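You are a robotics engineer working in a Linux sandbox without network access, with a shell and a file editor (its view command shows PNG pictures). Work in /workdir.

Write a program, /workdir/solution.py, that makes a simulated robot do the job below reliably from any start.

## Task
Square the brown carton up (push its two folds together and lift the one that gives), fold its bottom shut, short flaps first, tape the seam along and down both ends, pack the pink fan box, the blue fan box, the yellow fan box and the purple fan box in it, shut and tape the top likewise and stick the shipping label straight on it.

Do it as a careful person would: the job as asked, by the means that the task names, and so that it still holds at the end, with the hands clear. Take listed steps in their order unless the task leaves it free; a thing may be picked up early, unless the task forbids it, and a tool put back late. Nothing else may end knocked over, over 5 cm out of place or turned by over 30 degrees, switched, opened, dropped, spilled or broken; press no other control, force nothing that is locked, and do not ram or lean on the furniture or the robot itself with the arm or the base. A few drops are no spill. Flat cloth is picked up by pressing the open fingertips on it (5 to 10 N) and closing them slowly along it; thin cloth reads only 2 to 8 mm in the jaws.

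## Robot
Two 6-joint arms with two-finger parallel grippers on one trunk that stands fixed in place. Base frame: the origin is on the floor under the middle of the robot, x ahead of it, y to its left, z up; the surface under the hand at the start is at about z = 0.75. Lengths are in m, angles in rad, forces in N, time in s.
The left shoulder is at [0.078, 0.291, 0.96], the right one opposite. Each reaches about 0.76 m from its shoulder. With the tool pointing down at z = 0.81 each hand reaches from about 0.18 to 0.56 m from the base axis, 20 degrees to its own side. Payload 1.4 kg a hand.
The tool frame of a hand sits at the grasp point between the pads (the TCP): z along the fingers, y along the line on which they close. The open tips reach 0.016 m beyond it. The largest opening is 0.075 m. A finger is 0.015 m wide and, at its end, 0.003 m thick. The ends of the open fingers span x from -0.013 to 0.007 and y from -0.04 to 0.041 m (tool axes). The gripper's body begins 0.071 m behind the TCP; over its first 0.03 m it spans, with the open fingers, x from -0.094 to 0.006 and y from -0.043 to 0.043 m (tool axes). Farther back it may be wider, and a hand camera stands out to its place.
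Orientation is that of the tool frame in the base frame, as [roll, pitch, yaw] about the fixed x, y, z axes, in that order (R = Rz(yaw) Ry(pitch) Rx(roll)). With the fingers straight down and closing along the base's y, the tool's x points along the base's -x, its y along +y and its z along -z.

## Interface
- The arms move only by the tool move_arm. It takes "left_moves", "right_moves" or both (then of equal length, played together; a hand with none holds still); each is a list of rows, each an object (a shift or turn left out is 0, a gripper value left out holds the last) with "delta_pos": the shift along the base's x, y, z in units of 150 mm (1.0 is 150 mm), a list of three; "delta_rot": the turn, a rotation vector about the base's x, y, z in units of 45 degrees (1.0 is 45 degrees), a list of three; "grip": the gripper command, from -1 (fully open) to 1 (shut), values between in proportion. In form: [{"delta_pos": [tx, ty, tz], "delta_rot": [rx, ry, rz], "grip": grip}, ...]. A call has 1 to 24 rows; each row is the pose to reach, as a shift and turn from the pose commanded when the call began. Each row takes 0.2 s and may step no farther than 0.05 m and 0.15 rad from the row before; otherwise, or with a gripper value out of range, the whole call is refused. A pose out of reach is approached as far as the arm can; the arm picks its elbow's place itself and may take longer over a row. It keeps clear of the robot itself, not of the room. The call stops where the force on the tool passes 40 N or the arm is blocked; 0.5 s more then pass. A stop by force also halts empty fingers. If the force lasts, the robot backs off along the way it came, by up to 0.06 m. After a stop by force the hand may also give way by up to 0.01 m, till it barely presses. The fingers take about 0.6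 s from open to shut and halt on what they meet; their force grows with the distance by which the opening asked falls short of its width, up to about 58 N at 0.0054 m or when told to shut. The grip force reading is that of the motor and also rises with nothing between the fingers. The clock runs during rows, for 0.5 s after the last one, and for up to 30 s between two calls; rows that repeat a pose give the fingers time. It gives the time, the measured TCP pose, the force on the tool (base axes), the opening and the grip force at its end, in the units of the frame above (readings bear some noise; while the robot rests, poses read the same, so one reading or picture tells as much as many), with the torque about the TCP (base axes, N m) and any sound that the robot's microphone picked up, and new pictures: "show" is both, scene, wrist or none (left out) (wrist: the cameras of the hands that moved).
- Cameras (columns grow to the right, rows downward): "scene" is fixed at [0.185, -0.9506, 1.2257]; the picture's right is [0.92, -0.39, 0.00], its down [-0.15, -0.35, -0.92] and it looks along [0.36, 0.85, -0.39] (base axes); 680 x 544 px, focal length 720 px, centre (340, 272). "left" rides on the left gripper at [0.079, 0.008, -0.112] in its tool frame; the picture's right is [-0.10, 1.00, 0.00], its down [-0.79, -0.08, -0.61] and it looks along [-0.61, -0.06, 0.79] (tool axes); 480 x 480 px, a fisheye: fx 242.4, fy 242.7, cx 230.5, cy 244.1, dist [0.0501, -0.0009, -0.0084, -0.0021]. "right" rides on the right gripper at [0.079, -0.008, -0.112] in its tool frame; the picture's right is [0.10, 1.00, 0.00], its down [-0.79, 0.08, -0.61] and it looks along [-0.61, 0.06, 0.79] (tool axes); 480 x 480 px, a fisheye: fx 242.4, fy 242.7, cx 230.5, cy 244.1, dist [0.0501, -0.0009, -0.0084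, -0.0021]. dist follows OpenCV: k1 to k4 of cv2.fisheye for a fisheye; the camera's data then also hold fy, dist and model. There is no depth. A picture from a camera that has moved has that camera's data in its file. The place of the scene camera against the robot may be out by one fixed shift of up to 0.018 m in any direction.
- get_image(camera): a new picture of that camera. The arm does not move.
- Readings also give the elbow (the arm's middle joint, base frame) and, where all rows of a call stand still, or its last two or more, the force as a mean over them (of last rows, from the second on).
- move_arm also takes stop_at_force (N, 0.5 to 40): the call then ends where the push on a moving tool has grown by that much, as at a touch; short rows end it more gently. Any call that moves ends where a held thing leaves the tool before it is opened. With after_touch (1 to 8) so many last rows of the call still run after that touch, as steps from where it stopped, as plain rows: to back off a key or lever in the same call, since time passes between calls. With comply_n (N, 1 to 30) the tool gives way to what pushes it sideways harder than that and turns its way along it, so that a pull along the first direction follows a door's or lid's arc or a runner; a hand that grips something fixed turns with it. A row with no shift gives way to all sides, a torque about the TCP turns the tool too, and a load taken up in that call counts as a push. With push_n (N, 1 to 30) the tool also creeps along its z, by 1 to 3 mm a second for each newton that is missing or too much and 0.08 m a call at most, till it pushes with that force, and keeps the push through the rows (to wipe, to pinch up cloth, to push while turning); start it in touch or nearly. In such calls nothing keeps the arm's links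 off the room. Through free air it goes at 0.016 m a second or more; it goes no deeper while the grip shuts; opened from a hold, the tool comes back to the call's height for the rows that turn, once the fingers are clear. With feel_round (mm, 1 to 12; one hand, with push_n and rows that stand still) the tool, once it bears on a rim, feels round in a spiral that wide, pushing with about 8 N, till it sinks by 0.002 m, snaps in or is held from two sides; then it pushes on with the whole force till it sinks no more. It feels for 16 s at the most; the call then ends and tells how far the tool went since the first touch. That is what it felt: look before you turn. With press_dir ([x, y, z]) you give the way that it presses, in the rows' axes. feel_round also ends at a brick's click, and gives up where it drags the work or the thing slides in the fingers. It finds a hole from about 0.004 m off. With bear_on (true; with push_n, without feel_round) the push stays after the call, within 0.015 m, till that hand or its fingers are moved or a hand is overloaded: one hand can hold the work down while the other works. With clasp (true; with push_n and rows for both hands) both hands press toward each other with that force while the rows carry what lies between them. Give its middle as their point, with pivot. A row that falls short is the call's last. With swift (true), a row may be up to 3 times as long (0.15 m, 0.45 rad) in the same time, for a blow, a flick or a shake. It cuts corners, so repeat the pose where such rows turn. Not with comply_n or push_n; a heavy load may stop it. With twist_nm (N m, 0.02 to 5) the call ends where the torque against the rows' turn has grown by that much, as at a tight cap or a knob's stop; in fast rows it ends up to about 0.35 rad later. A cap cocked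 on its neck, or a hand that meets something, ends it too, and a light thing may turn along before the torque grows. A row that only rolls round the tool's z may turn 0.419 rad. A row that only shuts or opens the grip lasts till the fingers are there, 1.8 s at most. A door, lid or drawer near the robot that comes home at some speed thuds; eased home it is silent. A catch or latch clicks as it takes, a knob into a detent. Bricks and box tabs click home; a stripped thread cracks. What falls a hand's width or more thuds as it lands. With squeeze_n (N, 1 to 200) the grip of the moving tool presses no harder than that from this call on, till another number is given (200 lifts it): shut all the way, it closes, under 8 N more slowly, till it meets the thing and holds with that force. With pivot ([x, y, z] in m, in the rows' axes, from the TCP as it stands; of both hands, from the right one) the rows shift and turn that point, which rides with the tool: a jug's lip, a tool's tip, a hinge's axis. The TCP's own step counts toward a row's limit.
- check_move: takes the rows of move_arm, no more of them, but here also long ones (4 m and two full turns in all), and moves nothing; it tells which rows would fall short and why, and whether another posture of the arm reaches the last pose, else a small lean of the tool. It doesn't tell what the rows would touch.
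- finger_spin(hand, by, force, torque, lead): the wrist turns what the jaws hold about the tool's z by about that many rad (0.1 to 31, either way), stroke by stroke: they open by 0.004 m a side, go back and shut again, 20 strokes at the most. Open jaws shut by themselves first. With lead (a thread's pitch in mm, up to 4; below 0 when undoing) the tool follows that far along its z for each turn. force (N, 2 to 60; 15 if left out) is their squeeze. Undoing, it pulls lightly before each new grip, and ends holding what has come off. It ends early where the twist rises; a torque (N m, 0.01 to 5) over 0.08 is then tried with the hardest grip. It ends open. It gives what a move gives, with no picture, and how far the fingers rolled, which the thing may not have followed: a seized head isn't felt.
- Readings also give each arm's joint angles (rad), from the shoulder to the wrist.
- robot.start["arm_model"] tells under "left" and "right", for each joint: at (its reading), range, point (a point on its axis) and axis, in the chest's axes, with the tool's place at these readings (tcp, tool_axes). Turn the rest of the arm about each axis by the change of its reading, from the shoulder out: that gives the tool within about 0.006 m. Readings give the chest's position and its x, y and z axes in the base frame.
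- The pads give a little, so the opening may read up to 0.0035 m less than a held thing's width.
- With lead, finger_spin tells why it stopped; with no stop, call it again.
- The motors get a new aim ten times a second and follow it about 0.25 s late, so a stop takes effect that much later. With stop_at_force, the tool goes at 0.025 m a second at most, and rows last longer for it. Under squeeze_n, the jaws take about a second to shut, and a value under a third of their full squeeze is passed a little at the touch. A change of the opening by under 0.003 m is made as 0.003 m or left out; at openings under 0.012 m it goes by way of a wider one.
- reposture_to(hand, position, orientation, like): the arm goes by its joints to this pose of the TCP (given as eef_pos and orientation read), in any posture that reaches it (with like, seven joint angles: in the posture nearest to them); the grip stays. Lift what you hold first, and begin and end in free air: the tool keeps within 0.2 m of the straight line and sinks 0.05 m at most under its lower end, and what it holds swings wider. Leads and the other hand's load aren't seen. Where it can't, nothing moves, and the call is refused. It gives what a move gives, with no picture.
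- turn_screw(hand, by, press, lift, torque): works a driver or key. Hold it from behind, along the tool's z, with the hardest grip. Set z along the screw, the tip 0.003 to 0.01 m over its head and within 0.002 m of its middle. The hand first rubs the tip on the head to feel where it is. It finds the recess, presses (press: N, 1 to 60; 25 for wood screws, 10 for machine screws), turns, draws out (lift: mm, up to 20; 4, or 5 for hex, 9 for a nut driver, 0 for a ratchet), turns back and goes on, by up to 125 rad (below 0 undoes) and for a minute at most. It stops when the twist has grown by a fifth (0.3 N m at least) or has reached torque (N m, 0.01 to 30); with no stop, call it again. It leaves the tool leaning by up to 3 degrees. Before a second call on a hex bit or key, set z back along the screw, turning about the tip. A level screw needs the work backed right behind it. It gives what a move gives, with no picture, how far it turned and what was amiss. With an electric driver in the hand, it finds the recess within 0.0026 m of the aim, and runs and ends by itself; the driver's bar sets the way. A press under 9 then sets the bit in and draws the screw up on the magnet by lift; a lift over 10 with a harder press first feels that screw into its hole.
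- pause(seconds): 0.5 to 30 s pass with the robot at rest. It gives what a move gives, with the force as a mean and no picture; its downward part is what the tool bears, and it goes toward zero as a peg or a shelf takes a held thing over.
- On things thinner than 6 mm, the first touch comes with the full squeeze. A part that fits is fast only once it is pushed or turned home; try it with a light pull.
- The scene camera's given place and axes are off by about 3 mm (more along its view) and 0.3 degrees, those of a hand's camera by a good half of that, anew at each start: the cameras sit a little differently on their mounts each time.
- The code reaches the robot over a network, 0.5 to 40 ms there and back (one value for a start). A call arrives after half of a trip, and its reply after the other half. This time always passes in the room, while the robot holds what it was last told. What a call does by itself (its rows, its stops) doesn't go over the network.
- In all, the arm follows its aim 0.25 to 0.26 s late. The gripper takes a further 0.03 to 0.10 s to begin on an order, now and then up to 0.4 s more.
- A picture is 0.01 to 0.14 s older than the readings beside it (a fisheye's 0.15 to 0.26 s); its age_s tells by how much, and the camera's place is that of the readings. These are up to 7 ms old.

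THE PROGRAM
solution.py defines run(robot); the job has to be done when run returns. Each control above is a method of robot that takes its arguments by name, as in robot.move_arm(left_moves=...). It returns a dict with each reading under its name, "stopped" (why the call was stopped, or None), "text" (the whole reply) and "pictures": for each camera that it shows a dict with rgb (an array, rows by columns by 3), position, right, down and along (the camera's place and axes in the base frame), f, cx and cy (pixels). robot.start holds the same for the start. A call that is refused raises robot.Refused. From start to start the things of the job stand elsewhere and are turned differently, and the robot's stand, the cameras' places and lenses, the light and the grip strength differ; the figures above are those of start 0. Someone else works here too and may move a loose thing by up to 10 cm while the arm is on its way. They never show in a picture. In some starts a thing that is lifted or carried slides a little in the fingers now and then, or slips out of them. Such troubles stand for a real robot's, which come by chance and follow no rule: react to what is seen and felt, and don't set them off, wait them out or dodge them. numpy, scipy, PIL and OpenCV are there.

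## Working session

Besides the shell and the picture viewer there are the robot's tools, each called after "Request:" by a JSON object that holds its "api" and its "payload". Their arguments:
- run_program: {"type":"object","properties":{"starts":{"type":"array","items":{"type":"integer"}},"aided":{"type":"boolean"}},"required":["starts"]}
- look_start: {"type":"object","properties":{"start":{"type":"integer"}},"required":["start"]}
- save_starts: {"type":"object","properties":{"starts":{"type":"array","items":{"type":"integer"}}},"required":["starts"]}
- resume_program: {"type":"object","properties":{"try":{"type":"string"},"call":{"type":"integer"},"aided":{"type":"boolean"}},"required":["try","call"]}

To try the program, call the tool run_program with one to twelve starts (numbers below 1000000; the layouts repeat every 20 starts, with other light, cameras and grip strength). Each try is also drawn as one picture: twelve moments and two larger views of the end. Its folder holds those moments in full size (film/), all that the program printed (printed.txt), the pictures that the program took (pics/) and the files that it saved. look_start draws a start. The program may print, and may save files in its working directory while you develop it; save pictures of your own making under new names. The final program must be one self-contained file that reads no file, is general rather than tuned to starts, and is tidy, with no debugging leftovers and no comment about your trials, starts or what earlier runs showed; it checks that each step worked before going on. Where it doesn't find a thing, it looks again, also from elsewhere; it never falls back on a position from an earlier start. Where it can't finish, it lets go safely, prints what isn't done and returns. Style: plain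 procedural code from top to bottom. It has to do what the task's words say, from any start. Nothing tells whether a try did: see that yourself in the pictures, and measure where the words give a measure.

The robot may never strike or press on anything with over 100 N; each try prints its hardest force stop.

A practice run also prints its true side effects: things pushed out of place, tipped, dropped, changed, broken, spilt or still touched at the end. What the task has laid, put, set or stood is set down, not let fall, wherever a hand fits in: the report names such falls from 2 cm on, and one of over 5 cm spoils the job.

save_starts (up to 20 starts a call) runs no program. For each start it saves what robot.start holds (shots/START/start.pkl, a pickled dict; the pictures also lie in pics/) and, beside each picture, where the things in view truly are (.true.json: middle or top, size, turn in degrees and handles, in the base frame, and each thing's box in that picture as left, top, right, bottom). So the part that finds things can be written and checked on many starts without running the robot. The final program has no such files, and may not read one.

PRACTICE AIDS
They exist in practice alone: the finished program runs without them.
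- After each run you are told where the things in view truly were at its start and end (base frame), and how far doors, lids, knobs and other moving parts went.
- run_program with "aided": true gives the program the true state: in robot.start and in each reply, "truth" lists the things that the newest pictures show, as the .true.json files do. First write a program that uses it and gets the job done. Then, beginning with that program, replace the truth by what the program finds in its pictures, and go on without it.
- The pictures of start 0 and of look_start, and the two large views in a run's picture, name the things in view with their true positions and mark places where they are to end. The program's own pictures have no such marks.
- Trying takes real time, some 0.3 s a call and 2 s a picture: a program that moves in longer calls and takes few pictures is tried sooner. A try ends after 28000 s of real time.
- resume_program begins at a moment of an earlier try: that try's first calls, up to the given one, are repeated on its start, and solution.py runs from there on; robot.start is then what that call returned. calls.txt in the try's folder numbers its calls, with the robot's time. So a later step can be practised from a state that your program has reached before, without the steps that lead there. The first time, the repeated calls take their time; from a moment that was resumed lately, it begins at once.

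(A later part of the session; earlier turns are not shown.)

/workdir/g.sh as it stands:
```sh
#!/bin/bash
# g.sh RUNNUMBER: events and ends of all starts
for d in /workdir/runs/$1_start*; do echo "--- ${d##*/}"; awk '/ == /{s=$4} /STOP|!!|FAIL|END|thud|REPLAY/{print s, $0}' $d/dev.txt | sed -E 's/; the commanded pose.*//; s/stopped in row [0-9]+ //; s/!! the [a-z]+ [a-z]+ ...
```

```bash
cd /workdir; cat parts/p0_head.py parts/p1_arm.py
```

```text
"""Erects a flat carton, tapes its bottom, packs four fan boxes, tapes its top and labels it.

Lengths are in m and forces in N. Joint angles are in rad, all other angles in degrees.
A pose is (position, axes); the pose of a hand is that of the point between its fingertips.
"""
from itertools import product
from types import SimpleNamespace as Record

import cv2
import numpy as np
from scipy import sparse
from scipy.spatial.transform import Rotation

HANDS = ('left', 'right')
SIDE = {'left': 1, 'right': -1}
OTHER = {'left': 'right', 'right': 'left'}
TABLE = .75
UP = np.array([0, 0, 1.])
NONE = np.zeros(3)
DOWN = np.diag([-1., 1, -1])

BOX = np.array([.125, .05, .04])
FEEDER = np.array([.118, .12, .075])
FLAT_TOP = .013

link = Record(robot=None, reply=None)
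arms = {}
things = {}


class Stuck(Exception):
    """A step cannot be finished."""


def attempts(what, count=6):
    """Counts the tries at a step, and gives up after the last one."""
    yield from range(count)
    raise Stuck('failed to ' + what)


# ---------------------------------------------------------------- geometry

def vec(*values):
    return np.array(values, float)


def unit(v):
    return np.asarray(v, float) / np.linalg.norm(v, axis=-1, keepdims=True)


def turned(rotation_vector):
    return cv2.Rodrigues(np.asarray(rotation_vector, float))[0]


def turn_of(R):
    return Rotation.from_matrix(R).as_rotvec()


def sin(angle):
    return np.sin(np.radians(angle))


def cos(angle):
    return np.cos(np.radians(angle))


def Rx(angle):
    c, s = cos(angle), sin(angle)
    return np.array([[1, 0, 0], [0, c, -s], [0, s, c]])


def Ry(angle):
    c, s = cos(angle), sin(angle)
    return np.array([[c, 0, s], [0, 1, 0], [-s, 0, c]])


def Rz(angle):
    c, s = cos(angle), sin(angle)
    return np.array([[c, -s, 0], [s, c, 0], [0, 0, 1]])


def heading(v):
    return np.degrees(np.arctan2(v[1], v[0]))


def wrapped(angle, period=360):
    return (angle + period / 2) % period - period / 2


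def shifted(pose, shift):
    return (pose[0] + shift, *pose[1:])


def block(centre, R, size):
    return np.asarray(centre, float), R, np.asarray(size, float) / 2


# ---------------------------------------------------------------- the arms: kinematics and shape

SHOULDER = {'left': vec(.06, .3, .96), 'right': vec(.06, -.3, .96)}
UPPER, FORE, FORE_BEND, WRIST = .264, .2523, .2402, .0739
TIP = vec(-.001, 0, .016)
HAND = vec(.0442, 0, .1665) + TIP
LOW = vec(-2.5, -1.536, .035, -1.536, -1.536, -2.059)
HIGH = vec(2.5, 2.059, 3.054, 1.536, 1.536, 2.059)
STIFFNESS = vec(80, 80, 80, 10, 10, 10)
SWEEP = vec(.4, .4, .35, .25, .2, .12)
LENS = {hand: vec(.079, .008 * SIDE[hand], -.112) - TIP for hand in HANDS}
WIDEST = .075
APART = .035

FINGER = np.array([(x, thick / 2, z, thick / 2 + .001)
                   for z, back, thick in ((-.003, -.009, .004), (-.016, -.014, .008), (-.031, -.024, .011),
                                          (-.046, -.036, .015), (-.061, -.052, .019), (-.078, -.082, .022))
                   for x in np.linspace(back, .008 - thick / 2, 2 + int(-back / .025))])
BODY = np.array([(x, y, -.098, .012) for x in (-.069, -.043, -.017) for y in (-.032, .032)]
                + [(-.043, 0, z, .031) for z in (-.121, -.151, -.1825)]
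                + [(x, 0, -.134, .01) for x in (0, .025, .05)] + [(.089, 0, -.138, .022)])
FINGERTIPS = np.r_[np.tile(FINGER[:, 2] > -.02, 2), np.zeros(len(BODY) + 17, bool)]
FIXED = [block([0, 0, .835], np.eye(3), [.33, .86, .07]), block([-.04, 0, 1.2], np.eye(3), [.08, .08, .8])]
TABLE_TOP = block([.6, 0, TABLE - .05], np.eye(3), [1, 3, .1])


def joints_for(hand, p, R):
    """Joint angles for one pose or a stack of poses, and the room (rad) left to the nearest limit."""
    w = p - R @ HAND - SHOULDER[hand]
    yaw = np.arctan2(w[..., 1], w[..., 0])
    c, s = np.cos(yaw)[..., None], np.sin(yaw)[..., None]
    out, side = c * R[..., 0, :] + s * R[..., 1, :], c * R[..., 1, :] - s * R[..., 0, :]
    dip = np.arctan2(-R[..., 2, 2], out[..., 2])
    off_axis = np.hypot(w[..., 0], w[..., 1])
    r = off_axis - .02 - WRIST * np.cos(dip)
    z = w[..., 2] + WRIST * np.sin(dip)
    d = np.hypot(r, z)
    lift = np.pi / 2 - np.arctan2(z, r) - np.arccos(np.clip((UPPER ** 2 + d * d - FORE ** 2) / (2 * UPPER * d), -1, 1))
    elbow = np.pi + FORE_BEND - np.arccos(np.clip((UPPER ** 2 + FORE ** 2 - d * d) / (2 * UPPER * FORE), -1, 1))
    q = np.stack([yaw, lift, elbow, dip + np.pi / 2 - lift - elbow, np.arcsin(np.clip(side[..., 2], -1, 1)),
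                  np.arctan2(side[..., 0], side[..., 1])], -1)
    return q, np.minimum(np.minimum(q - LOW, HIGH - q).min(-1), np.minimum(UPPER + FORE - d, off_axis - .09) * 10)


def hand_at(hand, q):
    """The pose for joint angles, and the Jacobian (rows: shift, turn)."""
    yaw, lift, elbow, pitch, swing, roll = q
    out, side = vec(np.cos(yaw), np.sin(yaw), 0), vec(-np.sin(yaw), np.cos(yaw), 0)
    angles = vec(lift, lift + elbow - FORE_BEND, lift + elbow + pitch, lift + elbow + pitch + np.pi / 2)[:, None]
    upper, fore, ahead, under = np.sin(angles) * out + np.cos(angles) * UP
    joints = SHOULDER[hand] + np.cumsum([NONE, .02 * out, UPPER * upper, FORE * fore, WRIST * ahead, NONE], axis=0)
    z = np.cos(swing) * ahead + np.sin(swing) * side
    across = np.cos(swing) * side - np.sin(swing) * ahead
    R = np.array([np.cos(roll) * under + np.sin(roll) * across, np.cos(roll) * across - np.sin(roll) * under, z]).T
    p = joints[-1] + R @ HAND
    axes = np.array([UP, side, side, side, -under, z])
    return p, R, np.vstack([np.cross(axes, p - joints).T, axes.T])


def own_weight(q):
    """The torque that the arm's weight puts on each joint."""
    lift, elbow, pitch, swing = q[1:5]
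    ahead = lift + elbow + pitch
    wrist = (.855 + .574 * np.cos(swing)) * np.sin(ahead)
    fore = wrist + 4.54 * np.sin(lift + elbow - FORE_BEND)
    return vec(0, fore + 7.46 * np.sin(lift), fore, wrist, .574 * np.sin(swing) * np.cos(ahead), 0)


def error_terms(torque):
    """What the joint readings miss grows with these terms: an offset, flex and backlash."""
    return np.array([np.ones(6), torque, np.tanh(torque / .2)])


def arm_shape(hand, q, opening, load=None):
    """Balls (x, y, z, radius) of the load, fingers, hand, forearm and upper arm for each row of joint angles."""
    yaw, lift, elbow, pitch, swing, roll = np.atleast_2d(q).T[:, :, None]
    out = np.cos(yaw) * [1, 0, 0] + np.sin(yaw) * [0, 1, 0]
    side = np.cos(yaw) * [0, 1, 0] - np.sin(yaw) * [1, 0, 0]

    def way(angle):
        return np.sin(angle) * out + np.cos(angle) * UP

    root = SHOULDER[hand] + .02 * out
    fore_end = root + UPPER * way(lift) + FORE * way(lift + elbow - FORE_BEND)
    ahead, under = way(lift + elbow + pitch), way(lift + elbow + pitch + np.pi / 2)
    z = np.cos(swing) * ahead + np.sin(swing) * side
    across = np.cos(swing) * side - np.sin(swing) * ahead
    axes = np.stack([np.cos(roll) * under + np.sin(roll) * across, np.cos(roll) * across - np.sin(roll) * under, z], 1)
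    own = np.vstack([np.zeros((0, 4)) if load is None else load.balls]
                    + [(FINGER + [0, opening / 2, 0, 0]) * [1, s, 1, 1] for s in (-1, 1)] + [BODY])
    wrist = fore_end + WRIST * ahead
    at = np.concatenate([wrist[:, None] + (own[:, :3] + HAND) @ axes,
                         np.stack([wrist - .05 * under, wrist - .04 * ahead - .02 * under, fore_end], 1),
                         fore_end[:, None] - np.linspace(.045, .245, 6)[:, None] * way(lift + elbow)[:, None],
                         root[:, None] + np.linspace(UPPER, 0, 7)[:, None] * way(lift)[:, None],
                         (root - .02 * out - .05 * UP)[:, None]], 1)
    radius = np.r_[own[:, 3], .033, .03, .037, [.033] * 6, [.038] * 7, .045]
    return np.concatenate([at, np.broadcast_to(radius[:, None], at.shape[:2] + (1,))], 2)


def gap_to_blocks(balls, blocks):
    gap = np.ones(balls.shape[:-2])
    for centre, R, half in blocks:
        d = np.abs((balls[..., :3] - centre) @ R) - half
        outside = np.sqrt((np.maximum(d, 0) ** 2).sum(-1)) + np.minimum(d.max(-1), 0)
        gap = np.minimum(gap, (outside - balls[..., 3]).min(-1))
    return gap


def gap_between(a, b):
    square = ((a[..., :3] ** 2).sum(-1)[..., :, None] + (b[..., :3] ** 2).sum(-1)[..., None, :]
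              - 2 * a[..., :3] @ np.swapaxes(b[..., :3], -1, -2))
    return (np.sqrt(np.maximum(square, 0)) - a[..., :, None, 3] - b[..., None, :, 3]).min((-1, -2))


def gap_to_robot(balls):
    """The gap between an arm and its own links or the trunk."""
    return np.min([gap_to_blocks(balls[:, :-2], FIXED), gap_between(balls[:, :-17], balls[:, -8:]),
                   gap_between(balls[:, :-24], balls[:, -14:-8]) + .01,
                   gap_between(balls[:, -18:-17], balls[:, -14:-8]) + .015], axis=0)


# ---------------------------------------------------------------- the arms: readings and moves

def reading(hand):
    R = Rotation.from_euler('xyz', link.reply[hand + '_orientation']).as_matrix()
    return np.array(link.reply[hand + '_eef_pos']), R


def strained(hand):
    """The joint angles as read, and the torques that the world puts on the joints."""
    tcp, R = reading(hand)
    q = joints_for(hand, tcp + R @ TIP, R)[0]
    force = felt(hand)
    moment = link.reply[hand + '_moment'] - np.cross(R @ TIP, force)
    return q, hand_at(hand, q)[2].T @ np.r_[force, moment] * (np.linalg.norm(force) > 2)


def read_joints(hand):
    """The joint angles as read, and the terms of their error."""
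    q, torque = strained(hand)
    return q, error_terms(own_weight(q) + torque)


def corrected(hand, q, terms):
    """The true pose for joint readings, and the Jacobian."""
    arm = arms[hand]
    p, R, J = hand_at(hand, q + (arm.errors * terms).sum(0))
    tilt = turned(arm.base[3:])
    return SHOULDER[hand] + arm.base[:3] + tilt @ (p - SHOULDER[hand]), tilt @ R, J


def pose(hand):
    return corrected(hand, *read_joints(hand))[:2]


def felt(hand):
    return np.array(link.reply[hand + '_force'], float)


def jaws(hand):
    return link.reply[hand + '_gripper_width']


def holds(hand, load):
    return .7 * load.width <= jaws(hand) < load.width + .006


def shape_now(hand):
    return arm_shape(hand, joints_for(hand, *pose(hand))[0], jaws(hand), arms[hand].load)


def resync(hand):
    """Works out what a hand is commanded to do from where it is and what it feels."""
    arm = arms[hand]
    q, torque = strained(hand)
    p, R, _ = hand_at(hand, q - torque / STIFFNESS)
    force = -felt(hand) * torque.any() - (arm.load.weight if arm.load else 0) * UP
    arm.sent, arm.goal, arm.trim = (p - R @ TIP, R), (*pose(hand), force), NONE


def connect(robot):
    link.robot, link.reply = robot, robot.start
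    things.clear()
    for hand in HANDS:
        arms[hand] = Record(errors=USUAL_ERRORS.copy(), base=USUAL_BASE, mount=np.zeros(6), load=None)
        resync(hand)


def aim(hand, p, R, force):
    """The TCP pose to command so that the soft arm stands at a pose, bears its load and exerts a force."""
    arm = arms[hand]
    back = turned(-arm.base[3:])
    q, room = joints_for(hand, SHOULDER[hand] + back @ (p + arm.trim - SHOULDER[hand] - arm.base[:3]), back @ R)
    if room < -.05:
        raise Stuck('the %s hand cannot reach %s' % (hand, p.round(3)))
    wrench = np.r_[force, NONE]
    if arm.load:
        lift = arm.load.weight * UP
        wrench = np.r_[force + lift, np.cross(R @ arm.load.point, force) + np.cross(R @ arm.load.centre, lift)]
    torque = hand_at(hand, q)[2].T @ wrench
    q = q + torque / STIFFNESS - (arm.errors * error_terms(own_weight(q) - torque)).sum(0)
    p, R, _ = hand_at(hand, np.clip(q, LOW + .01, HIGH - .01))
    return p - R @ TIP, R


def commanded_shape(hand, p, R, force=NONE):
    """The arm as it would stand if nothing held it back; the robot keeps these shapes of its arms apart."""
    tcp, R = aim(hand, p, R, force)
    return arm_shape(hand, joints_for(hand, tcp + R @ TIP, R)[0], .02)[0]


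def send(goals, grip=None, show=None, **options):
    """Plays rows of (position, axes, force) for each hand. Tells whether they all ran."""
    count = len(next(iter(goals.values())))
    for first in range(0, count, 24):
        call, last = dict(options), {}
        for hand, rows in goals.items():
            p0, R0 = arms[hand].sent
            aims = [aim(hand, *row) for row in rows[first:first + 24]]
            jaw = {'grip': float(np.clip(1 - 2 * grip[hand] / WIDEST, -1, 1))} if hand in (grip or {}) else {}
            call[hand + '_moves'] = [dict(jaw, delta_pos=((p - p0) / .15).tolist(),
                                          delta_rot=(turn_of(R @ R0.T) / (np.pi / 4)).tolist()) for p, R in aims]
            last[hand] = aims[-1], rows[first:first + 24][-1]
        if show and first + 24 >= count:
            call['show'] = show
        link.reply = link.robot.move_arm(**call)
        for hand in goals:
            arms[hand].sent, arms[hand].goal = last[hand]
        short = [line for line in link.reply['text'].split('\n') if 'out of reach' in line]
        halted = [hand for hand in HANDS if link.reply['stopped'] or any(line.startswith(hand) for line in short)]
        for hand in HANDS:
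            if arms[hand].load and not holds(hand, arms[hand].load):
                arms[hand].load = None
                halted.append(hand)
        for hand in halted:
            resync(hand)
        if halted:
            return False
    return True


def blend(a, b, share):
    return a[0] + (b[0] - a[0]) * share, turned(turn_of(b[1] @ a[1].T) * share) @ a[1], a[2] + (b[2] - a[2]) * share


def stride(a, b, step):
    """The length of the row from one pose to the next, as a share of what is allowed."""
    return max(np.linalg.norm(b[0] - a[0]) / step, np.linalg.norm(turn_of(b[1] @ a[1].T)) / min(.145, .03 + step * 3))


def move(step=.03, hold=0, grip=None, show=None, squeeze=None, **ways):
    """Moves the named hands together along straight lines through poses, each with an optional force to exert."""
    ways = {hand: way if isinstance(way, list) else [way] for hand, way in ways.items()}
    ways = {hand: [arms[hand].goal] + [(*goal, NONE)[:3] for goal in way] for hand, way in ways.items()}
    rows, sent = {hand: [] for hand in ways}, {hand: arms[hand].sent for hand in ways}
    for leg in range(len(next(iter(ways.values()))) - 1):
        count = 1
        while True:
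            part = {hand: [blend(*way[leg:leg + 2], (i + 1) / count) for i in range(count)] for hand, way in ways.items()}
            aims = {hand: [aim(hand, *row) for row in [ways[hand][leg]] + part[hand]] for hand in ways}
            longest = max(stride(a, b, step) for line in aims.values() for a, b in zip(line, line[1:]))
            if longest <= 1 and all(stride(sent[hand], aims[hand][1], .049) <= 1 for hand in ways) or count > 200:
                break
            count = max(count + 1, int(np.ceil(count * longest)))
        for hand in ways:
            rows[hand] += part[hand]
            sent[hand] = aims[hand][-1]
    rows = {hand: line + line[-1:] * hold for hand, line in rows.items()}
    return send(rows, grip, show, **({'squeeze_n': squeeze} if squeeze else {}))


def set_jaws(squeeze=None, **openings):
    return move(grip=openings, squeeze=squeeze, **{hand: arms[hand].goal for hand in openings})


def wait(seconds):
    link.reply = link.robot.pause(seconds=seconds)


def settle(*hands):
    """Makes up for what hands in free air have come to rest off their goals."""
    for _ in range(3):
        off = {hand: arms[hand].goal[0] - pose(hand)[0] for hand in hands}
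        off = {hand: miss for hand, miss in off.items() if .0015 < np.linalg.norm(miss) < .02}
        if not off:
            return
        for hand in off:
            arms[hand].trim = np.clip(arms[hand].trim + off[hand] * .8, -.01, .01)
        move(**{hand: arms[hand].goal for hand in off})


def behind(hand):
    return np.linalg.norm(arms[hand].goal[0] - pose(hand)[0])


def route(hand, goal, blocks, opening):
    """A clear way to a pose as rows of joint angles, found by growing two random trees toward each other."""
    ends = np.array([joints_for(hand, *end[:2])[0] for end in (arms[hand].goal, goal)])
    neighbour = shape_now(OTHER[hand])

    def gaps(q):
        balls = arm_shape(hand, q, opening, arms[hand].load)
        wrist_out = np.sin(q[:, 1:4].cumsum(1) - [0, FORE_BEND, 0]) @ [UPPER, FORE, WRIST]
        return np.min([gap_to_blocks(balls, blocks + [TABLE_TOP]), gap_between(balls, neighbour) - .015,
                       gap_to_robot(balls) + .008, wrist_out - .07], axis=0)

    def line(a, b):
        return np.linspace(a, b, int(np.linalg.norm((b - a) * SWEEP) / .015) + 2)

    def clear(a, b):
        q = line(a, b)
        away = np.linalg.norm((q[:, None] - ends) * SWEEP, axis=2)
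        return (gaps(q) > np.minimum(room, (at_ends + .15 * away).min(1) - .004)).all()

    at_ends, room = gaps(ends), .02
    if clear(*ends):
        return line(*ends)
    chance = np.random.default_rng(0)
    trees, found = [[[ends[0]]], [[ends[1]]]], []
    for n in range(2000):
        room = room if found else np.interp(n, [300, 1500], [.02, .004])
        mine, theirs = trees[n % 2], trees[1 - n % 2]
        way = mine[int(len(mine) * chance.random() ** 2)]
        q = way[-1] + (ends[1 - n % 2] - way[-1]) * chance.random() / 2
        q = q + chance.normal(0, chance.choice([.02, .05, .09]), 6) / SWEEP
        q = np.clip(q, LOW + [0, 0, .5, .08, .15, .08], HIGH - [0, 0, .1, .08, .15, .08])
        if clear(way[-1], q):
            mine.append(way + [q])
            for rest in sorted(theirs, key=lambda other: np.linalg.norm((other[-1] - q) * SWEEP))[:3]:
                if clear(q, rest[-1]):
                    found.append((mine[-1] + rest[::-1])[::1 - 2 * (n % 2)])
        if len(found) > 12:
            break
    if not found:
        raise Stuck('there is no clear way for the %s hand' % hand)
    best = min(found, key=lambda way: np.linalg.norm(np.diff(way, axis=0) * SWEEP, axis=1).sum())
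    return np.vstack([best[:1]] + [line(a, b)[1:] for a, b in zip(best, best[1:])])


def travel(hand, goal, opening=None, step=.04, blocks=None):
    """Takes a hand through free air to a pose, around all that is known to stand about. It halts if its load slips."""
    load = arms[hand].load
    for _ in attempts('move the %s arm' % hand, 3):
        q = route(hand, goal, obstacles() if blocks is None else blocks, max(jaws(hand), opening or 0))
        fine = [(*hand_at(hand, a + (b - a) * s)[:2], NONE) for a, b in zip(q, q[1:]) for s in (0, .33, .67)]
        fine.append((*goal[:2], NONE))
        if arms[hand].goal[2].any():
            move(**{hand: arms[hand].goal[:2]})
        rows = fine[:1]
        for now, then in zip(fine[1:], fine[2:]):
            if stride(rows[-1], then, step) > .95:
                rows.append(now)
        if send({hand: rows + fine[-1:]}, None if opening is None else {hand: opening}):
            if load or behind(hand) < .02:
                return
            resync(hand)
        if arms[hand].load is not load:
            return


def option(hand, poses, blocks, opening=0., load=None, **details):
    """One way of using a hand: its poses, its balls in them, and the room (m) that they leave it."""
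    q, room = joints_for(hand, np.array([p[0] for p in poses]), np.array([p[1] for p in poses]))
    choice = Record(hand=hand, poses=poses, opening=opening, room=(room.min() - .04) / 8, balls=None, bonus=0)
    vars(choice).update(details)
    if choice.room > 0:
        choice.balls = balls = arm_shape(hand, q, opening, load)
        choice.room = min(choice.room, gap_to_blocks(balls, blocks).min(), gap_to_blocks(balls[:, -30:], [TABLE_TOP]).min())
    if choice.room > 0:
        wrist = gap_to_blocks(balls[:, -17:-16], blocks + [TABLE_TOP]).min() - .015
        choice.room = min(choice.room, wrist, gap_to_robot(balls).min())
    return choice


def merit(choice):
    return min(choice.room, .03) + choice.bonus


def ranked(choices):
    return sorted((choice for choice in choices if choice.room > 0), key=merit, reverse=True)


def pairings(lefts, rights, most=40):
    """Ways of using both hands at once that keep the arms apart."""
    pairs = []
    for left, right in product(ranked(lefts)[:most], ranked(rights)[:most]):
        both = min(len(left.poses), len(right.poses))
        apart = gap_between(left.balls[:both, -30:], right.balls[:both, -30:]).min() - APART
        pairs.append(Record(left=left, right=right, room=min(left.room, right.room, apart),
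                            bonus=left.bonus + right.bonus + (min(left.room, .03) + min(right.room, .03)) / 10))
    return pairs


def best_of(choices, what):
    for choice in ranked(choices):
        return choice
    raise Stuck('there is no room to ' + what)
```

Request:
{"api": "run_program", "payload": {"starts": [8,18,3,5], "aided": true}}

```text
start 8: the program ran to its end; ended at 1201 s after 608 calls; force stops 0; side effects: ec carton back top is still touched; ec carton front top is still touched; picture: runs/060_start8/film.png
truly, at the start (base frame, m): brown carton middle [0.349, -0.012, 0.752], turned -78.0 degrees; pink fan box middle [0.429, 0.197, 0.77], turned -18.0 degrees; brown carton inside top [0.305, -0.022, 0.838], turned -78.0 degrees; blue fan box middle [0.363, 0.296, 0.77], turned -176.0 degrees; yellow fan box middle [0.627, 0.143, 0.77], turned -168.0 degrees; purple fan box middle [0.585, 0.262, 0.77], turned 5.0 degrees; shipping label middle [0.737, -0.292, 0.825], turned -122.0 degrees; brown carton back bottom flap middle [0.293, -0.198, 0.762], turned to 0.0 degrees (shut 90.0, open 0.0); brown carton back wall middle [0.385, -0.178, 0.762], turned to 178.0 degrees (shut 90.0, open 0.0); brown carton front bottom flap middle [0.257, -0.032, 0.752], turned to 0.0 degrees (shut 90.0, open 0.0); brown carton left bottom flap middle [0.254, 0.003, 0.759], turned to 0.0 degrees (shut 90.0, open 0.0); brown carton left wall middle [0.342, 0.022, 0.759], turned to 2.0 degrees (shut 90.0, open 0.0); brown carton back top flap middle [0.477, -0.158, 0.762], turned to 0.0 degrees (shut 90.0, open 0.0); brown carton front top flap middle [0.441, 0.008, 0.752], turned to 0.0 degrees (shut 90.0, open 0.0); brown carton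 left top flap middle [0.429, 0.041, 0.759], turned to 0.0 degrees (shut 90.0, open 0.0); red tape gun middle [0.465, -0.471, 0.779], turned 2.0 degrees
truly, at the end (base frame, m): brown carton middle [0.322, -0.218, 0.803], turned 128.0 degrees; brown carton inside top [0.39, -0.165, 0.758], turned 128.0 degrees; blue fan box middle [0.406, -0.191, 0.777], turned -140.0 degrees; yellow fan box middle [0.369, -0.154, 0.776], turned 40.0 degrees; purple fan box middle [0.411, -0.199, 0.817], turned -142.0 degrees; shipping label middle [0.737, -0.292, 0.825], turned -122.0 degrees; brown carton back top flap middle [0.421, -0.133, 0.853], turned to 90.3 degrees (shut 90.0, open 0.0); brown carton front top flap middle [0.319, -0.221, 0.896], turned to -6.1 degrees (shut 90.0, open 0.0); brown carton right top flap middle [0.341, -0.099, 0.849], turned to 90.5 degrees (shut 90.0, open 0.0); brown carton back wall middle [0.455, -0.107, 0.802], turned to 92.3 degrees (shut 90.0, open 0.0); brown carton right wall middle [0.313, -0.066, 0.803], turned to 87.7 degrees (shut 90.0, open 0.0); brown carton left top flap middle [0.436, -0.225, 0.849], turned to 90.0 degrees (shut 90.0, open 0.0); brown carton back bottom flap middle [0.421, -0.133, 0.752], turned to 89.8 degrees (shut 90.0, open 0.0); brown carton front bottom flap middle [0.356, -0.192, 0.752], turned to 89.8 degrees (shut 90.0, open 0.0); brown carton left bottom flap middle [0.436, -0.226, 0.756], turned to 89.7 degrees (shut 90.0, open 0.0); brown carton left wall middle [0.464, -0.258, 0.803], turned to 87.7 degrees (shut 90.0, open 0.0)
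truly, parts that move: brown carton back bottom flap turns from 90 (shut) to 0 (open) degrees: 0 at the start, -3 to 90.3 on the way, 89.8 at the end; brown carton back wall turns from 90 (shut) to 0 (open) degrees: 178 at the start, 45 to 178 on the way, 92.3 at the end; brown carton front bottom flap turns from 90 (shut) to 0 (open) degrees: 0 at the start, -3.6 to 90.3 on the way, 89.8 at the end; brown carton left bottom flap turns from 90 (shut) to 0 (open) degrees: 0 at the start, 0 to 148.6 on the way, 89.7 at the end; brown carton left wall turns from 90 (shut) to 0 (open) degrees: 2 at the start, 2 to 135 on the way, 87.7 at the end; brown carton back top flap turns from 90 (shut) to 0 (open) degrees: 0 at the start, -2.3 to 90.3 on the way, 90.3 at the end; brown carton front top flap turns from 90 (shut) to 0 (open) degrees: 0 at the start, -107.4 to 1.2 on the way, -6.1 at the end; brown carton left top flap turns from 90 (shut) to 0 (open) degrees: 0 at the start, 0 to 97.5 on the way, 90 at the end

start 18: the program ran to its end; ended at 413 s after 207 calls; force stops 0; side effects: ec carton back bottom is still touched; ec carton front bottom is still touched; picture: runs/060_start18/film.png
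truly, at the start (base frame, m): pink fan box middle [0.441, 0.166, 0.77], turned -164.0 degrees; brown carton inside top [0.46, -0.053, 0.838], turned -98.0 degrees; blue fan box middle [0.393, 0.29, 0.77], turned -27.0 degrees; yellow fan box middle [0.643, 0.158, 0.77], turned -1.0 degrees; purple fan box middle [0.604, 0.262, 0.77], turned -163.0 degrees; shipping label middle [0.75, -0.229, 0.825], turned -98.0 degrees; brown carton back bottom flap middle [0.388, -0.215, 0.762], turned to 0.0 degrees (shut 90.0, open 0.0); brown carton front bottom flap middle [0.411, -0.047, 0.752], turned to 0.0 degrees (shut 90.0, open 0.0); brown carton right bottom flap middle [0.388, -0.25, 0.755], turned to -0.0 degrees (shut 90.0, open 0.0); brown carton left bottom flap middle [0.42, -0.012, 0.759], turned to 0.0 degrees (shut 90.0, open 0.0); brown carton back wall middle [0.481, -0.228, 0.762], turned to 178.0 degrees (shut 90.0, open 0.0); brown carton right wall middle [0.477, -0.263, 0.755], turned to 2.0 degrees (shut 90.0, open 0.0); brown carton left wall middle [0.509, -0.025, 0.759], turned to 2.0 degrees (shut 90.0, open 0.0); brown carton back top flap middle [0.574, -0.24, 0.762], turned to 0.0 degrees (shut 90.0, open 0.0); brown carton front top flap middle [0.597, -0.072, 0.752], turned to 0.0 degrees (shut 90.0, open 0.0); brown carton right top flap middle [0.566, -0.275, 0.755], turned to -0.0 degrees (shut 90.0, open 0.0)
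truly, at the end (base frame, m): brown carton middle [0.36, -0.23, 0.886], turned -45.0 degrees; pink fan box middle [0.441, 0.166, 0.77], turned -164.0 degrees; brown carton inside top [0.422, -0.169, 0.931], turned -45.0 degrees; blue fan box middle [0.393, 0.29, 0.77], turned -27.0 degrees; yellow fan box middle [0.643, 0.158, 0.77], turned -1.0 degrees; purple fan box middle [0.604, 0.262, 0.77], turned -163.0 degrees; shipping label middle [0.75, -0.229, 0.825], turned -98.0 degrees; brown carton left bottom flap middle [0.367, -0.116, 0.934], turned to 89.5 degrees (shut 90.0, open 0.0); brown carton back bottom flap middle [0.458, -0.141, 0.949], turned to 74.1 degrees (shut 90.0, open 0.0); brown carton front bottom flap middle [0.39, -0.2, 0.944], turned to 80.3 degrees (shut 90.0, open 0.0); brown carton left wall middle [0.338, -0.084, 0.886], turned to 87.7 degrees (shut 90.0, open 0.0); brown carton back wall middle [0.488, -0.112, 0.886], turned to 92.3 degrees (shut 90.0, open 0.0); brown carton right bottom flap middle [0.481, -0.226, 0.925], turned to 100.7 degrees (shut 90.0, open 0.0); brown carton right wall middle [0.51, -0.258, 0.886], turned to 87.7 degrees (shut 90.0, open 0.0); brown carton left top flap middle [0.338, -0.084, 0.797], turned to -0.0 degrees (shut 90.0, open 0.0); brown carton back top flap middle [0.488, -0.113, 0.793], turned to 0.8 degrees (shut 90.0, open 0.0)
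truly, parts that move: brown carton back bottom flap turns from 90 (shut) to 0 (open) degrees: 0 at the start, -2.1 to 90.5 on the way, 74.1 at the end; brown carton front bottom flap turns from 90 (shut) to 0 (open) degrees: 0 at the start, -1.8 to 90.4 on the way, 80.3 at the end; brown carton right bottom flap turns from 90 (shut) to 0 (open) degrees: -0 at the start, -0 to 165.2 on the way, 100.7 at the end; brown carton left bottom flap turns from 90 (shut) to 0 (open) degrees: 0 at the start, 0 to 143.4 on the way, 89.5 at the end; brown carton back wall turns from 90 (shut) to 0 (open) degrees: 178 at the start, 45.1 to 178 on the way, 92.3 at the end; brown carton right wall turns from 90 (shut) to 0 (open) degrees: 2 at the start, 2 to 134.9 on the way, 87.7 at the end; brown carton left wall turns from 90 (shut) to 0 (open) degrees: 2 at the start, 2 to 134.9 on the way, 87.7 at the end; brown carton back top flap turns from 90 (shut) to 0 (open) degrees: 0 at the start, 0 to 2.2 on the way, 0.8 at the end

start 3: the program ran to its end; ended at 1152 s after 580 calls; force stops 0; side effects: ec carton back top is still touched; ec carton front top is still touched; picture: runs/060_start3/film.png
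truly, at the start (base frame, m): brown carton middle [0.302, -0.025, 0.752], turned -81.0 degrees; pink fan box middle [0.255, 0.201, 0.77], turned -3.0 degrees; brown carton inside top [0.258, -0.032, 0.838], turned -81.0 degrees; blue fan box middle [0.261, 0.283, 0.77], turned -5.0 degrees; yellow fan box middle [0.488, 0.164, 0.77], turned -15.0 degrees; purple fan box middle [0.53, 0.025, 0.77], turned -88.0 degrees; shipping label middle [0.54, -0.253, 0.825], turned -91.0 degrees; brown carton left wall middle [0.297, 0.01, 0.759], turned to 2.0 degrees (shut 90.0, open 0.0); brown carton back wall middle [0.329, -0.192, 0.762], turned to 178.0 degrees (shut 90.0, open 0.0); brown carton front top flap middle [0.395, -0.01, 0.752], turned to 0.0 degrees (shut 90.0, open 0.0); brown carton left top flap middle [0.386, 0.024, 0.759], turned to 0.0 degrees (shut 90.0, open 0.0); brown carton back top flap middle [0.421, -0.178, 0.762], turned to 0.0 degrees (shut 90.0, open 0.0); brown carton front bottom flap middle [0.209, -0.039, 0.752], turned to 0.0 degrees (shut 90.0, open 0.0); brown carton left bottom flap middle [0.208, -0.004, 0.759], turned to 0.0 degrees (shut 90.0, open 0.0); brown carton back bottom flap middle [0.236, -0.207, 0.762], turned to 0.0 degrees (shut 90.0, open 0.0); brown carton right wall middle [0.334, -0.227, 0.755], turned to 2.0 degrees (shut 90.0, open 0.0)
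truly, at the end (base frame, m): brown carton middle [0.341, -0.148, 0.802], turned 134.0 degrees; pink fan box middle [0.458, -0.142, 0.777], turned -132.0 degrees; brown carton inside top [0.403, -0.088, 0.758], turned 134.0 degrees; blue fan box middle [0.416, -0.107, 0.776], turned -134.0 degrees; yellow fan box middle [0.379, -0.07, 0.776], turned -134.0 degrees; purple fan box middle [0.422, -0.113, 0.817], turned -135.0 degrees; shipping label middle [0.54, -0.253, 0.825], turned -91.0 degrees; brown carton back top flap middle [0.43, -0.053, 0.853], turned to 90.3 degrees (shut 90.0, open 0.0); brown carton front top flap middle [0.339, -0.15, 0.896], turned to -3.1 degrees (shut 90.0, open 0.0); brown carton right top flap middle [0.347, -0.028, 0.849], turned to 90.6 degrees (shut 90.0, open 0.0); brown carton back wall middle [0.461, -0.023, 0.802], turned to 92.1 degrees (shut 90.0, open 0.0); brown carton right wall middle [0.316, 0.002, 0.802], turned to 87.9 degrees (shut 90.0, open 0.0); brown carton left top flap middle [0.455, -0.143, 0.849], turned to 90.0 degrees (shut 90.0, open 0.0); brown carton back bottom flap middle [0.43, -0.053, 0.752], turned to 90.0 degrees (shut 90.0, open 0.0); brown carton front bottom flap middle [0.372, -0.118, 0.752], turned to 90.0 degrees (shut 90.0, open 0.0); brown carton left bottom flap middle [0.455, -0.143, 0.755], turned to 89.7 degrees (shut 90.0, open 0.0)
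truly, parts that move: brown carton left wall turns from 90 (shut) to 0 (open) degrees: 2 at the start, 2 to 135 on the way, 87.9 at the end; brown carton back wall turns from 90 (shut) to 0 (open) degrees: 178 at the start, 45 to 178 on the way, 92.1 at the end; brown carton front top flap turns from 90 (shut) to 0 (open) degrees: 0 at the start, -107.8 to 1.3 on the way, -3.1 at the end; brown carton left top flap turns from 90 (shut) to 0 (open) degrees: 0 at the start, 0 to 97.5 on the way, 90 at the end; brown carton back top flap turns from 90 (shut) to 0 (open) degrees: 0 at the start, -0.6 to 90.3 on the way, 90.3 at the end; brown carton front bottom flap turns from 90 (shut) to 0 (open) degrees: 0 at the start, 0 to 90.4 on the way, 90 at the end; brown carton left bottom flap turns from 90 (shut) to 0 (open) degrees: 0 at the start, 0 to 148 on the way, 89.7 at the end; brown carton back bottom flap turns from 90 (shut) to 0 (open) degrees: 0 at the start, -0.4 to 90.5 on the way, 90 at the end

start 5: the program ran to its end; ended at 866 s after 439 calls; force stops 0; side effects: ec carton back top is still touched; picture: runs/060_start5/film.png
truly, at the start (base frame, m): brown carton middle [0.377, -0.137, 0.752], turned -82.0 degrees; pink fan box middle [0.515, 0.05, 0.77], turned 14.0 degrees; brown carton inside top [0.333, -0.143, 0.838], turned -82.0 degrees; blue fan box middle [0.485, 0.15, 0.77], turned -15.0 degrees; yellow fan box middle [0.674, 0.089, 0.77], turned -117.0 degrees; purple fan box middle [0.677, -0.098, 0.77], turned 100.0 degrees; shipping label middle [0.783, -0.406, 0.825], turned -110.0 degrees; brown carton left bottom flap middle [0.283, -0.115, 0.759], turned to 0.0 degrees (shut 90.0, open 0.0); brown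 carton front bottom flap middle [0.284, -0.15, 0.752], turned to 0.0 degrees (shut 90.0, open 0.0); brown carton left wall middle [0.372, -0.103, 0.759], turned to 2.0 degrees (shut 90.0, open 0.0); brown carton back bottom flap middle [0.306, -0.318, 0.762], turned to 0.0 degrees (shut 90.0, open 0.0); brown carton left top flap middle [0.461, -0.091, 0.759], turned to 0.0 degrees (shut 90.0, open 0.0); brown carton front top flap middle [0.47, -0.125, 0.752], turned to 0.0 degrees (shut 90.0, open 0.0); brown carton back wall middle [0.399, -0.306, 0.762], turned to 178.0 degrees (shut 90.0, open 0.0); brown carton right bottom flap middle [0.315, -0.353, 0.755], turned to -0.0 degrees (shut 90.0, open 0.0); brown carton right wall middle [0.404, -0.341, 0.755], turned to 2.0 degrees (shut 90.0, open 0.0)
truly, at the end (base frame, m): brown carton middle [0.374, -0.161, 0.826], turned 131.0 degrees; yellow fan box middle [0.543, 0.142, 0.77], turned -118.0 degrees; purple fan box middle [0.677, -0.098, 0.77], turned 100.0 degrees; shipping label middle [0.783, -0.406, 0.825], turned -110.0 degrees; brown carton back top flap middle [0.513, -0.034, 0.894], turned to -4.5 degrees (shut 90.0, open 0.0); brown carton back wall middle [0.5, -0.044, 0.802], turned to 92.2 degrees (shut 90.0, open 0.0); brown carton right wall middle [0.358, -0.01, 0.814], turned to 87.8 degrees (shut 90.0, open 0.0); brown carton right top flap middle [0.367, -0.002, 0.903], turned to 0.0 degrees (shut 90.0, open 0.0); brown carton left top flap middle [0.525, -0.187, 0.903], turned to 1.0 degrees (shut 90.0, open 0.0); brown carton left wall middle [0.516, -0.195, 0.814], turned to 87.8 degrees (shut 90.0, open 0.0); carton leaflet middle [0.851, -0.049, 0.883], turned -88.0 degrees;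 brown carton front bottom flap middle [0.401, -0.138, 0.77], turned to 90.1 degrees (shut 90.0, open 0.0); brown carton front top flap middle [0.356, -0.177, 0.906], turned to -53.7 degrees (shut 90.0, open 0.0)
truly, parts that move: brown carton left bottom flap turns from 90 (shut) to 0 (open) degrees: 0 at the start, 0 to 145 on the way, 89.8 at the end; brown carton front bottom flap turns from 90 (shut) to 0 (open) degrees: 0 at the start, 0 to 90.4 on the way, 90.1 at the end; brown carton left wall turns from 90 (shut) to 0 (open) degrees: 2 at the start, 2 to 135 on the way, 87.8 at the end; brown carton back bottom flap turns from 90 (shut) to 0 (open) degrees: 0 at the start, 0 to 90.6 on the way, 90 at the end; brown carton left top flap turns from 90 (shut) to 0 (open) degrees: 0 at the start, 0 to 1.2 on the way, 1 at the end; brown carton front top flap turns from 90 (shut) to 0 (open) degrees: 0 at the start, -106.4 to 0.6 on the way, -53.7 at the end; brown carton back wall turns from 90 (shut) to 0 (open) degrees: 178 at the start, 45 to 178 on the way, 92.2 at the end; brown carton right bottom flap turns from 90 (shut) to 0 (open) degrees: -0 at the start, -0 to 167.2 on the way, 95.6 at the end
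```

```bash
cd /workdir; ./g.sh 060; cat parts/p7_flaps.py; cat parts/dev.py
```

```text
--- 060_start18
take_gun #203 STOP (right hand): the held thing left the tool
take_gun #203 heard thud
take_gun #207 FAIL Stuck there is no room to move the gun take_gun:1670 ready_gun:1665 parking_spot:1652
--- 060_start3
shut_top #580 FAIL Stuck a flap does not give shut_top:1606 fold:1508
--- 060_start5
pack_boxes #436 STOP (left hand): the arm was blocked (arm near the other arm)
pack_boxes #436 !! right hand o arm can: row 20 (row 20: the arm would meet the other arm; short by 0.009 m and 0.017 rad)
pack_boxes #437 !! right hand o he arm can: row 9 (row 9: the arm would meet the other arm; short by 0.014 m and 0.07 rad)
pack_boxes #439 !! right hand o e arm can: row 4 (row 4: the arm would meet the other arm; short by 0.025 m and 0.087 rad)
pack_boxes #439 FAIL Stuck failed to move the right arm pack_boxes:1871 pack:1844 shift_box:1796 relocate:1126 fetch:1040 travel:441 attempts:38
--- 060_start8
fold_long_flaps #188 STOP (left hand): the arm was blocked (hand on something outside)
pack_boxes #511 STOP (right hand): the held thing left the tool
pack_boxes #511 heard thud
shut_top #608 FAIL Stuck a flap does not give shut_top:1606 fold:1508


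# ---------------------------------------------------------------- the flaps

CREASE = (.38, .23, .38, .23)
STRADDLE = .04
PAST_LEVEL = (115, 135, 153)


def folding_pose(side, way, angle, along, lean, pitch, twist):
    """Fingertips that push an upper flap inward (way 1) or outward (-1) at this angle, with the force that it takes."""
    carton = things['carton']
    middle, facing, _ = carton.plates[side]
    depth = np.interp(angle, [30, 110], [.022, .04 if side in (LEFT, RIGHT) else .022])
    flap, finger = Ry(-angle), Ry(-way * max(way * angle, -lean))
    tip = vec(0, along, HINGE[side]) + flap[:, 2] * FLAP + finger @ [.005 * way, 0, -depth]
    force = CREASE[side] / (FLAP - depth) * np.interp(way * (angle - carton.upper[side]), [0, 15, 45], [0, 1.3, 1])
    push = -way * force / (finger[:, 0] @ flap[:, 0]) * facing @ finger[:, 0]
    return middle + facing @ tip, facing @ Ry(way * lean) @ Rx(pitch) @ Rz(twist) @ DOWN, push


def folding_option(hand, side, end, along, leans, pitches, twist, blocks, beyond=()):
    """A way to bend an upper flap to an angle and perhaps on through further ones. It starts above the flap's edge."""
    start = things['carton'].upper[side]
    way = np.sign(end - start)
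    poses = [folding_pose(side, way, angle, along, *[np.interp(way * angle, [20, 90], pair) for pair in (leans, pitches)], twist)
             for angle in np.r_[np.linspace(start, end, 7), beyond]]
    poses.insert(0, shifted(poses[0], things['carton'].R @ OUTWARD[side] * .022 * way))
    poses.insert(0, shifted(poses[0], -.04 * poses[0][1][:, 2]))
    return option(hand, poses, blocks, along=along, pitch=pitches[1], bonus=leans[0] / 5000 - abs(along) / 20,
                  hold=(along, leans, pitches, twist),  # dev
                  )


def short_flap_options(hand, beyond):
    side, carton = LEFT if hand == 'left' else RIGHT, things['carton']
    blocks = obstacles('carton') + [carton.plates[4 + 2 * FAR], shifted(carton.plates[4 + 2 * NEAR], -.012 * UP)]
    s = SIDE[hand]
    leans = ((20, 5), (28, 16)) if hand == 'left' else ((20, 5), (10, 5), (5, 0))
    for lean, first, last, twist in product(leans, (8, -8, -25, 25), (8, 16, 0, -10), (-90, -115)):
        yield folding_option(hand, side, 95, s * .042, lean, (s * first, s * last), s * twist, blocks, beyond)


def reach_flaps(*choices):
    for choice in choices:
        say('fold', choice.hand, choice.hold, I(choice.room, 1000))  # dev
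        travel(choice.hand, choice.poses[0], opening=max(choice.opening, .002))
    move(.015, **{choice.hand: choice.poses[1] for choice in choices})
    settle(*[choice.hand for choice in choices])


def fold(**ways):
    """Takes flaps round, pushing harder where one lags. A hand that is not named takes up the level part of the push."""
    effort = dict.fromkeys(ways, 1)
    backing = {hand: arms[hand].goal for hand in HANDS if hand not in ways}
    for row in zip(*ways.values()):
        for _ in range(4):
            goals = {hand: (p, R, force * effort[hand]) for hand, (p, R, force) in zip(ways, row)}
            level = sum(force for _, _, force in goals.values()) * [1, 1, 0]
            if not move(.012, **goals, **{hand: (p, R, force * UP - level) for hand, (p, R, force) in backing.items()}):
                raise Stuck('a flap is jammed')
            short = {hand: (p - pose(hand)[0]) @ force / max(np.linalg.norm(force), 1) for hand, (p, _, force) in goals.items()}
            effort = {hand: np.clip(effort[hand] + 25 * short[hand], .8, 2) for hand in ways}
            if max(short.values()) < .005:
                break
        lag(_, I(list(effort.values()), 100))  # dev
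        if max(behind(hand) for hand in ways) > .025:
            raise Stuck('a flap does not give')


def leave_flaps(*choices):
    ways = {hand: [(*arms[hand].goal[:2], arms[hand].goal[2] * UP)] * 3 for hand in HANDS}
    move(.015, **{**ways, **{choice.hand: [choice.poses[n][:2] for n in (8, 6, 0)] for choice in choices}})
    lag('out')  # dev


def set_flaps(angles):
    update_carton(upper=[angles.get(side, angle) for side, angle in enumerate(things['carton'].upper)])


def fold_short_flaps():
    """Folds both short flaps in at once, so that the carton stays put, and so far that they spring back to level."""
    plan = best_of(pairings(*[short_flap_options(hand, PAST_LEVEL) for hand in HANDS]), 'fold the short flaps')
    reach_flaps(plan.left, plan.right)
    fold(left=plan.left.poses[2:], right=plan.right.poses[2:])
    wait(10)
    leave_flaps(plan.left, plan.right)
    set_flaps({LEFT: 90, RIGHT: 90})


def long_flap_plan():
    blocks = obstacles('carton')
    far = [folding_option('left', FAR, 90, along, (lean, 8), (pitch, -36), -90, blocks)
           for along, lean, pitch in product((.02, .035), (25, 15), (-30, -45, -55))]
    near = [folding_option('right', NEAR, 90, along, (first, lean), (pitch, pitch), twist, blocks)
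            for along, lean, pitch, twist in product((.01, .03), (42, 35), (0, -15, -30), (180, 150))
            for first in ((lean,) if things['carton'].upper[NEAR] > -25 else (30, 20, 10))]
    return best_of(pairings(far, near), 'fold the long flaps')


def straddle(plan):
    """The left hand, which holds the far flap, spreads its fingers over the seam and frees the right hand."""
    carton = things['carton']
    R = carton.R @ Rx(plan.left.pitch) @ Rz(-90) @ DOWN
    finger = carton.at + carton.R @ [STRADDLE / 2, plan.left.along, HINGE[FAR] + .005]
    tipped = turned(carton.R[:, 1] * .25) @ R
    move(.012, grip={'left': STRADDLE}, hold=2, left=(finger - tipped[:, 1] * STRADDLE / 2, tipped, -7 * UP))
    lag('spread')  # dev
    move(.012, left=(finger - R[:, 1] * STRADDLE / 2, R, -15 * UP))
    lag('straddle')  # dev
    move(.015, right=[plan.right.poses[-1][:2], shifted(plan.right.poses[-1][:2], carton.R @ [-.03, -.03, .05])])
    set_flaps({FAR: 90, NEAR: 90})
    lag('alone')  # dev


def fold_long_flaps():
    """While the far flap is folded, the right hand backs the carton straight opposite, or else it would spin."""
    plan = long_flap_plan()
    reach_flaps(plan.left, plan.right)
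    opposite = things['carton'].R @ [0, plan.left.along + plan.right.along - .005, -.028]
    move(.012, right=[shifted(at, opposite) for at in plan.right.poses[1:3]])
    fold(left=plan.left.poses[2:])
    move(.015, left=[(*plan.left.poses[-1][:2], -16 * UP)] * 2,
         right=[shifted(plan.right.poses[1], opposite), plan.right.poses[1]])
    fold(right=plan.right.poses[2:])
    straddle(plan)


def short_bottom():
    fold_short_flaps()
    see_carton(flaps=(FAR, NEAR), shears=True)
    to_work(5)


def shut_top():
    """The right short flap comes to lie on a box and cannot be creased further, so the right hand keeps it down."""
    see_carton(flaps=(FAR, NEAR))
    long = long_flap_plan()
    short = best_of(pairings(short_flap_options('left', PAST_LEVEL), short_flap_options('right', ())), 'fold the short flaps')
    carton = things['carton']
    flaps = [carton_at(carton.at, carton.R, upper=[angle] * 4).plates[4 + 2 * FAR] for angle in range(0, 91, 10)]
    blocks = obstacles('carton') + flaps + [carton.plates[4 + 2 * NEAR]]
    props = [option('right', [folding_pose(RIGHT, 1, 96, short.right.along, lean, pitch, twist)] * 9, blocks,
                    bonus=-np.hypot(lean, pitch) / 5000,
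                    hold=(lean, pitch, twist),  # dev
                    )
             for lean, pitch, twist in product((5, 15, 25, 35), (0, -12, 12, 24), (115, 150, 180))]
    props = [pair.right for pair in pairings([short.left], props) if pair.room > .005]
    prop = best_of(pairings([long.left], props), 'hold the short flap down').right
    say('prop', prop.hold, I(prop.room, 1000))  # dev
    reach_flaps(short.left, short.right)
    fold(left=short.left.poses[2:9], right=short.right.poses[2:])
    move(.012, right=(*prop.poses[0][:2], -16 * UP))
    lag('prop')  # dev
    fold(left=short.left.poses[9:])
    wait(10)
    leave_flaps(short.left)
    set_flaps({LEFT: 90, RIGHT: 90})
    reach_flaps(long.left)
    fold(left=long.left.poses[2:])
    move(.015, left=(*long.left.poses[-1][:2], -16 * UP), right=prop.poses[0][:2])
    set_flaps({FAR: 90})
    move(.015, right=shifted(prop.poses[0][:2], .03 * UP))
    lag('free')  # dev
    reach_flaps(long.right)
    fold(right=long.right.poses[2:])
    straddle(long)
import pickle, os, traceback, time, copy
np.set_printoptions(precision=3, suppress=True, linewidth=200)
DEV = Record(calls=0, log=[], T={}, gauge=np.zeros(3), step='', kept=0)
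def I(v, k=1): return ','.join('%.0f' % (x * k) for x in np.ravel(v))
def say(*a):
    with open('dev.txt', 'a') as f: print('#%d' % DEV.calls, *a, file=f)
def variant(): return int(os.getcwd().split('start')[-1].split('_')[0]) // 20
class Spy:
    def __init__(s, r): s.r = r; s.start = r.start; s.Refused = r.Refused
    def __getattr__(s, n):
        def f(**k):
            r = getattr(s.r, n)(**k); DEV.calls += 1
            for t in r.get('truth', []) or []: DEV.T[t['name'].replace('brown carton ', '')] = dict(t, call=DEV.calls)
            DEV.log.append({a: b for a, b in r.items() if a != 'pictures'} | {'call': DEV.calls, 'step': DEV.step})
            if r.get('stopped'): say('STOP', r['stopped'][:150])
            if r.get('heard'): say('heard', r['heard'])
            for l in r.get('text', '').split('\n'):
                if 'out of reach' in l or 'leant' in l: say('!!', l[:12], l[-90:])
            return r
        return f
def keep(tag, views, extra=None):
    V = [Record(**{k: cv2.imencode('.png', x)[1] if k == 'rgb' else x for k, x in vars(v).items() if k not in ('colour', 'share', 'trust', 'hidden')}) for v in views]
    pickle.dump(dict(views=V, arms=arms, things=things, T=DEV.T, gauge=DEV.gauge, extra=extra, call=DEV.calls), open('k%04d_%s.pkl' % (DEV.calls, tag), 'wb'))
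def true_carton(T=None):
    T = T or DEV.T
    if not all(n in T for n in ('left wall', 'right wall', 'back wall')): return None
    l, r = np.array(T['left wall']['centre']), np.array(T['right wall']['centre']); y = unit(l - r)
    ax = -np.array(T['left wall']['axis']); x = unit(ax - y * (ax @ y))
    return (l + r) / 2 + DEV.gauge, np.column_stack([x, y, np.cross(x, y)])
def note(*tag):
    c = true_carton(); T = DEV.T
    say(*tag, *(('C', I(c[0], 1000), 'y%.0f/%.0f up%.0f' % (heading(c[1][:, 1]) - 90, np.degrees(np.arcsin(c[1][2, 1])), np.degrees(np.arccos(np.clip(c[1][2, 0], -1, 1)))), '' if T['left wall']['call'] == T['right wall']['call'] == DEV.calls else 'old') if c else ()),
        ' '.join('%s%.0f' % (''.join(w[0] for w in n.split()[:2]), t['now']) for n, t in sorted(T.items()) if 'now' in t and abs(t['now']) > 3.5 and ('flap' in n or n == 'left wall')),
        'F', I(link.reply['left_force']), I(link.reply['right_force']))
def run(robot):
    connect(Spy(robot)); names = [getattr(s, '__name__', None) or s[0].replace(' ', '_') for s in STEPS]
    if RESUME:
        a, t, d, extra = pickle.load(open(f'/workdir/runs/{RESUME}/c_{FIRST}.pkl', 'rb')); arms.update(a); things.update(t); vars(DEV).update(d); DEV.log = []; vars(link).update(extra)
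        for h in HANDS:
            if behind(h) > .007: say('REPLAY OFF', h, I(behind(h), 1000)); arms[h].goal[2].any() or resync(h)
    try:
        for k in range(FIRST, min(LAST + 1, len(STEPS)) + 1):
            pickle.dump((arms, things, {**vars(DEV), 'log': []}, {a: b for a, b in vars(link).items() if a not in ('robot', 'reply')}), open(f'c_{k}.pkl', 'wb'))
            if k > min(LAST, len(STEPS) - 1): break
            DEV.step = names[k]; say('==', k, names[k], 't=%.0f' % link.reply['t'])
            STEPS[k]() if callable(STEPS[k]) else STEPS[k][1](*STEPS[k][2:])
        say('END t=%.0f' % link.reply['t'])
    except Exception as e:
        say('FAIL', type(e).__name__, e, ' '.join('%s:%d' % (f.name, f.lineno) for f in traceback.extract_tb(e.__traceback__)[1:]))
    pickle.dump(DEV.log, open('log.pkl', 'wb'))
def lag(*tag): note(*tag, *['d' + I(things['carton'].R.T @ (pose(h)[0] - arms[h].goal[0]), 1000) for h in HANDS])
def true_gun():
    t = DEV.T.get('red tape gun')
    if not t or t['call'] != DEV.calls or not arms['right'].load: return ''
    at, R = load_pose('right')
    return 'h' + I(R.T @ (np.array(t['handles'][0]) + DEV.gauge - at) - HANDLE_AT, 1000)
```

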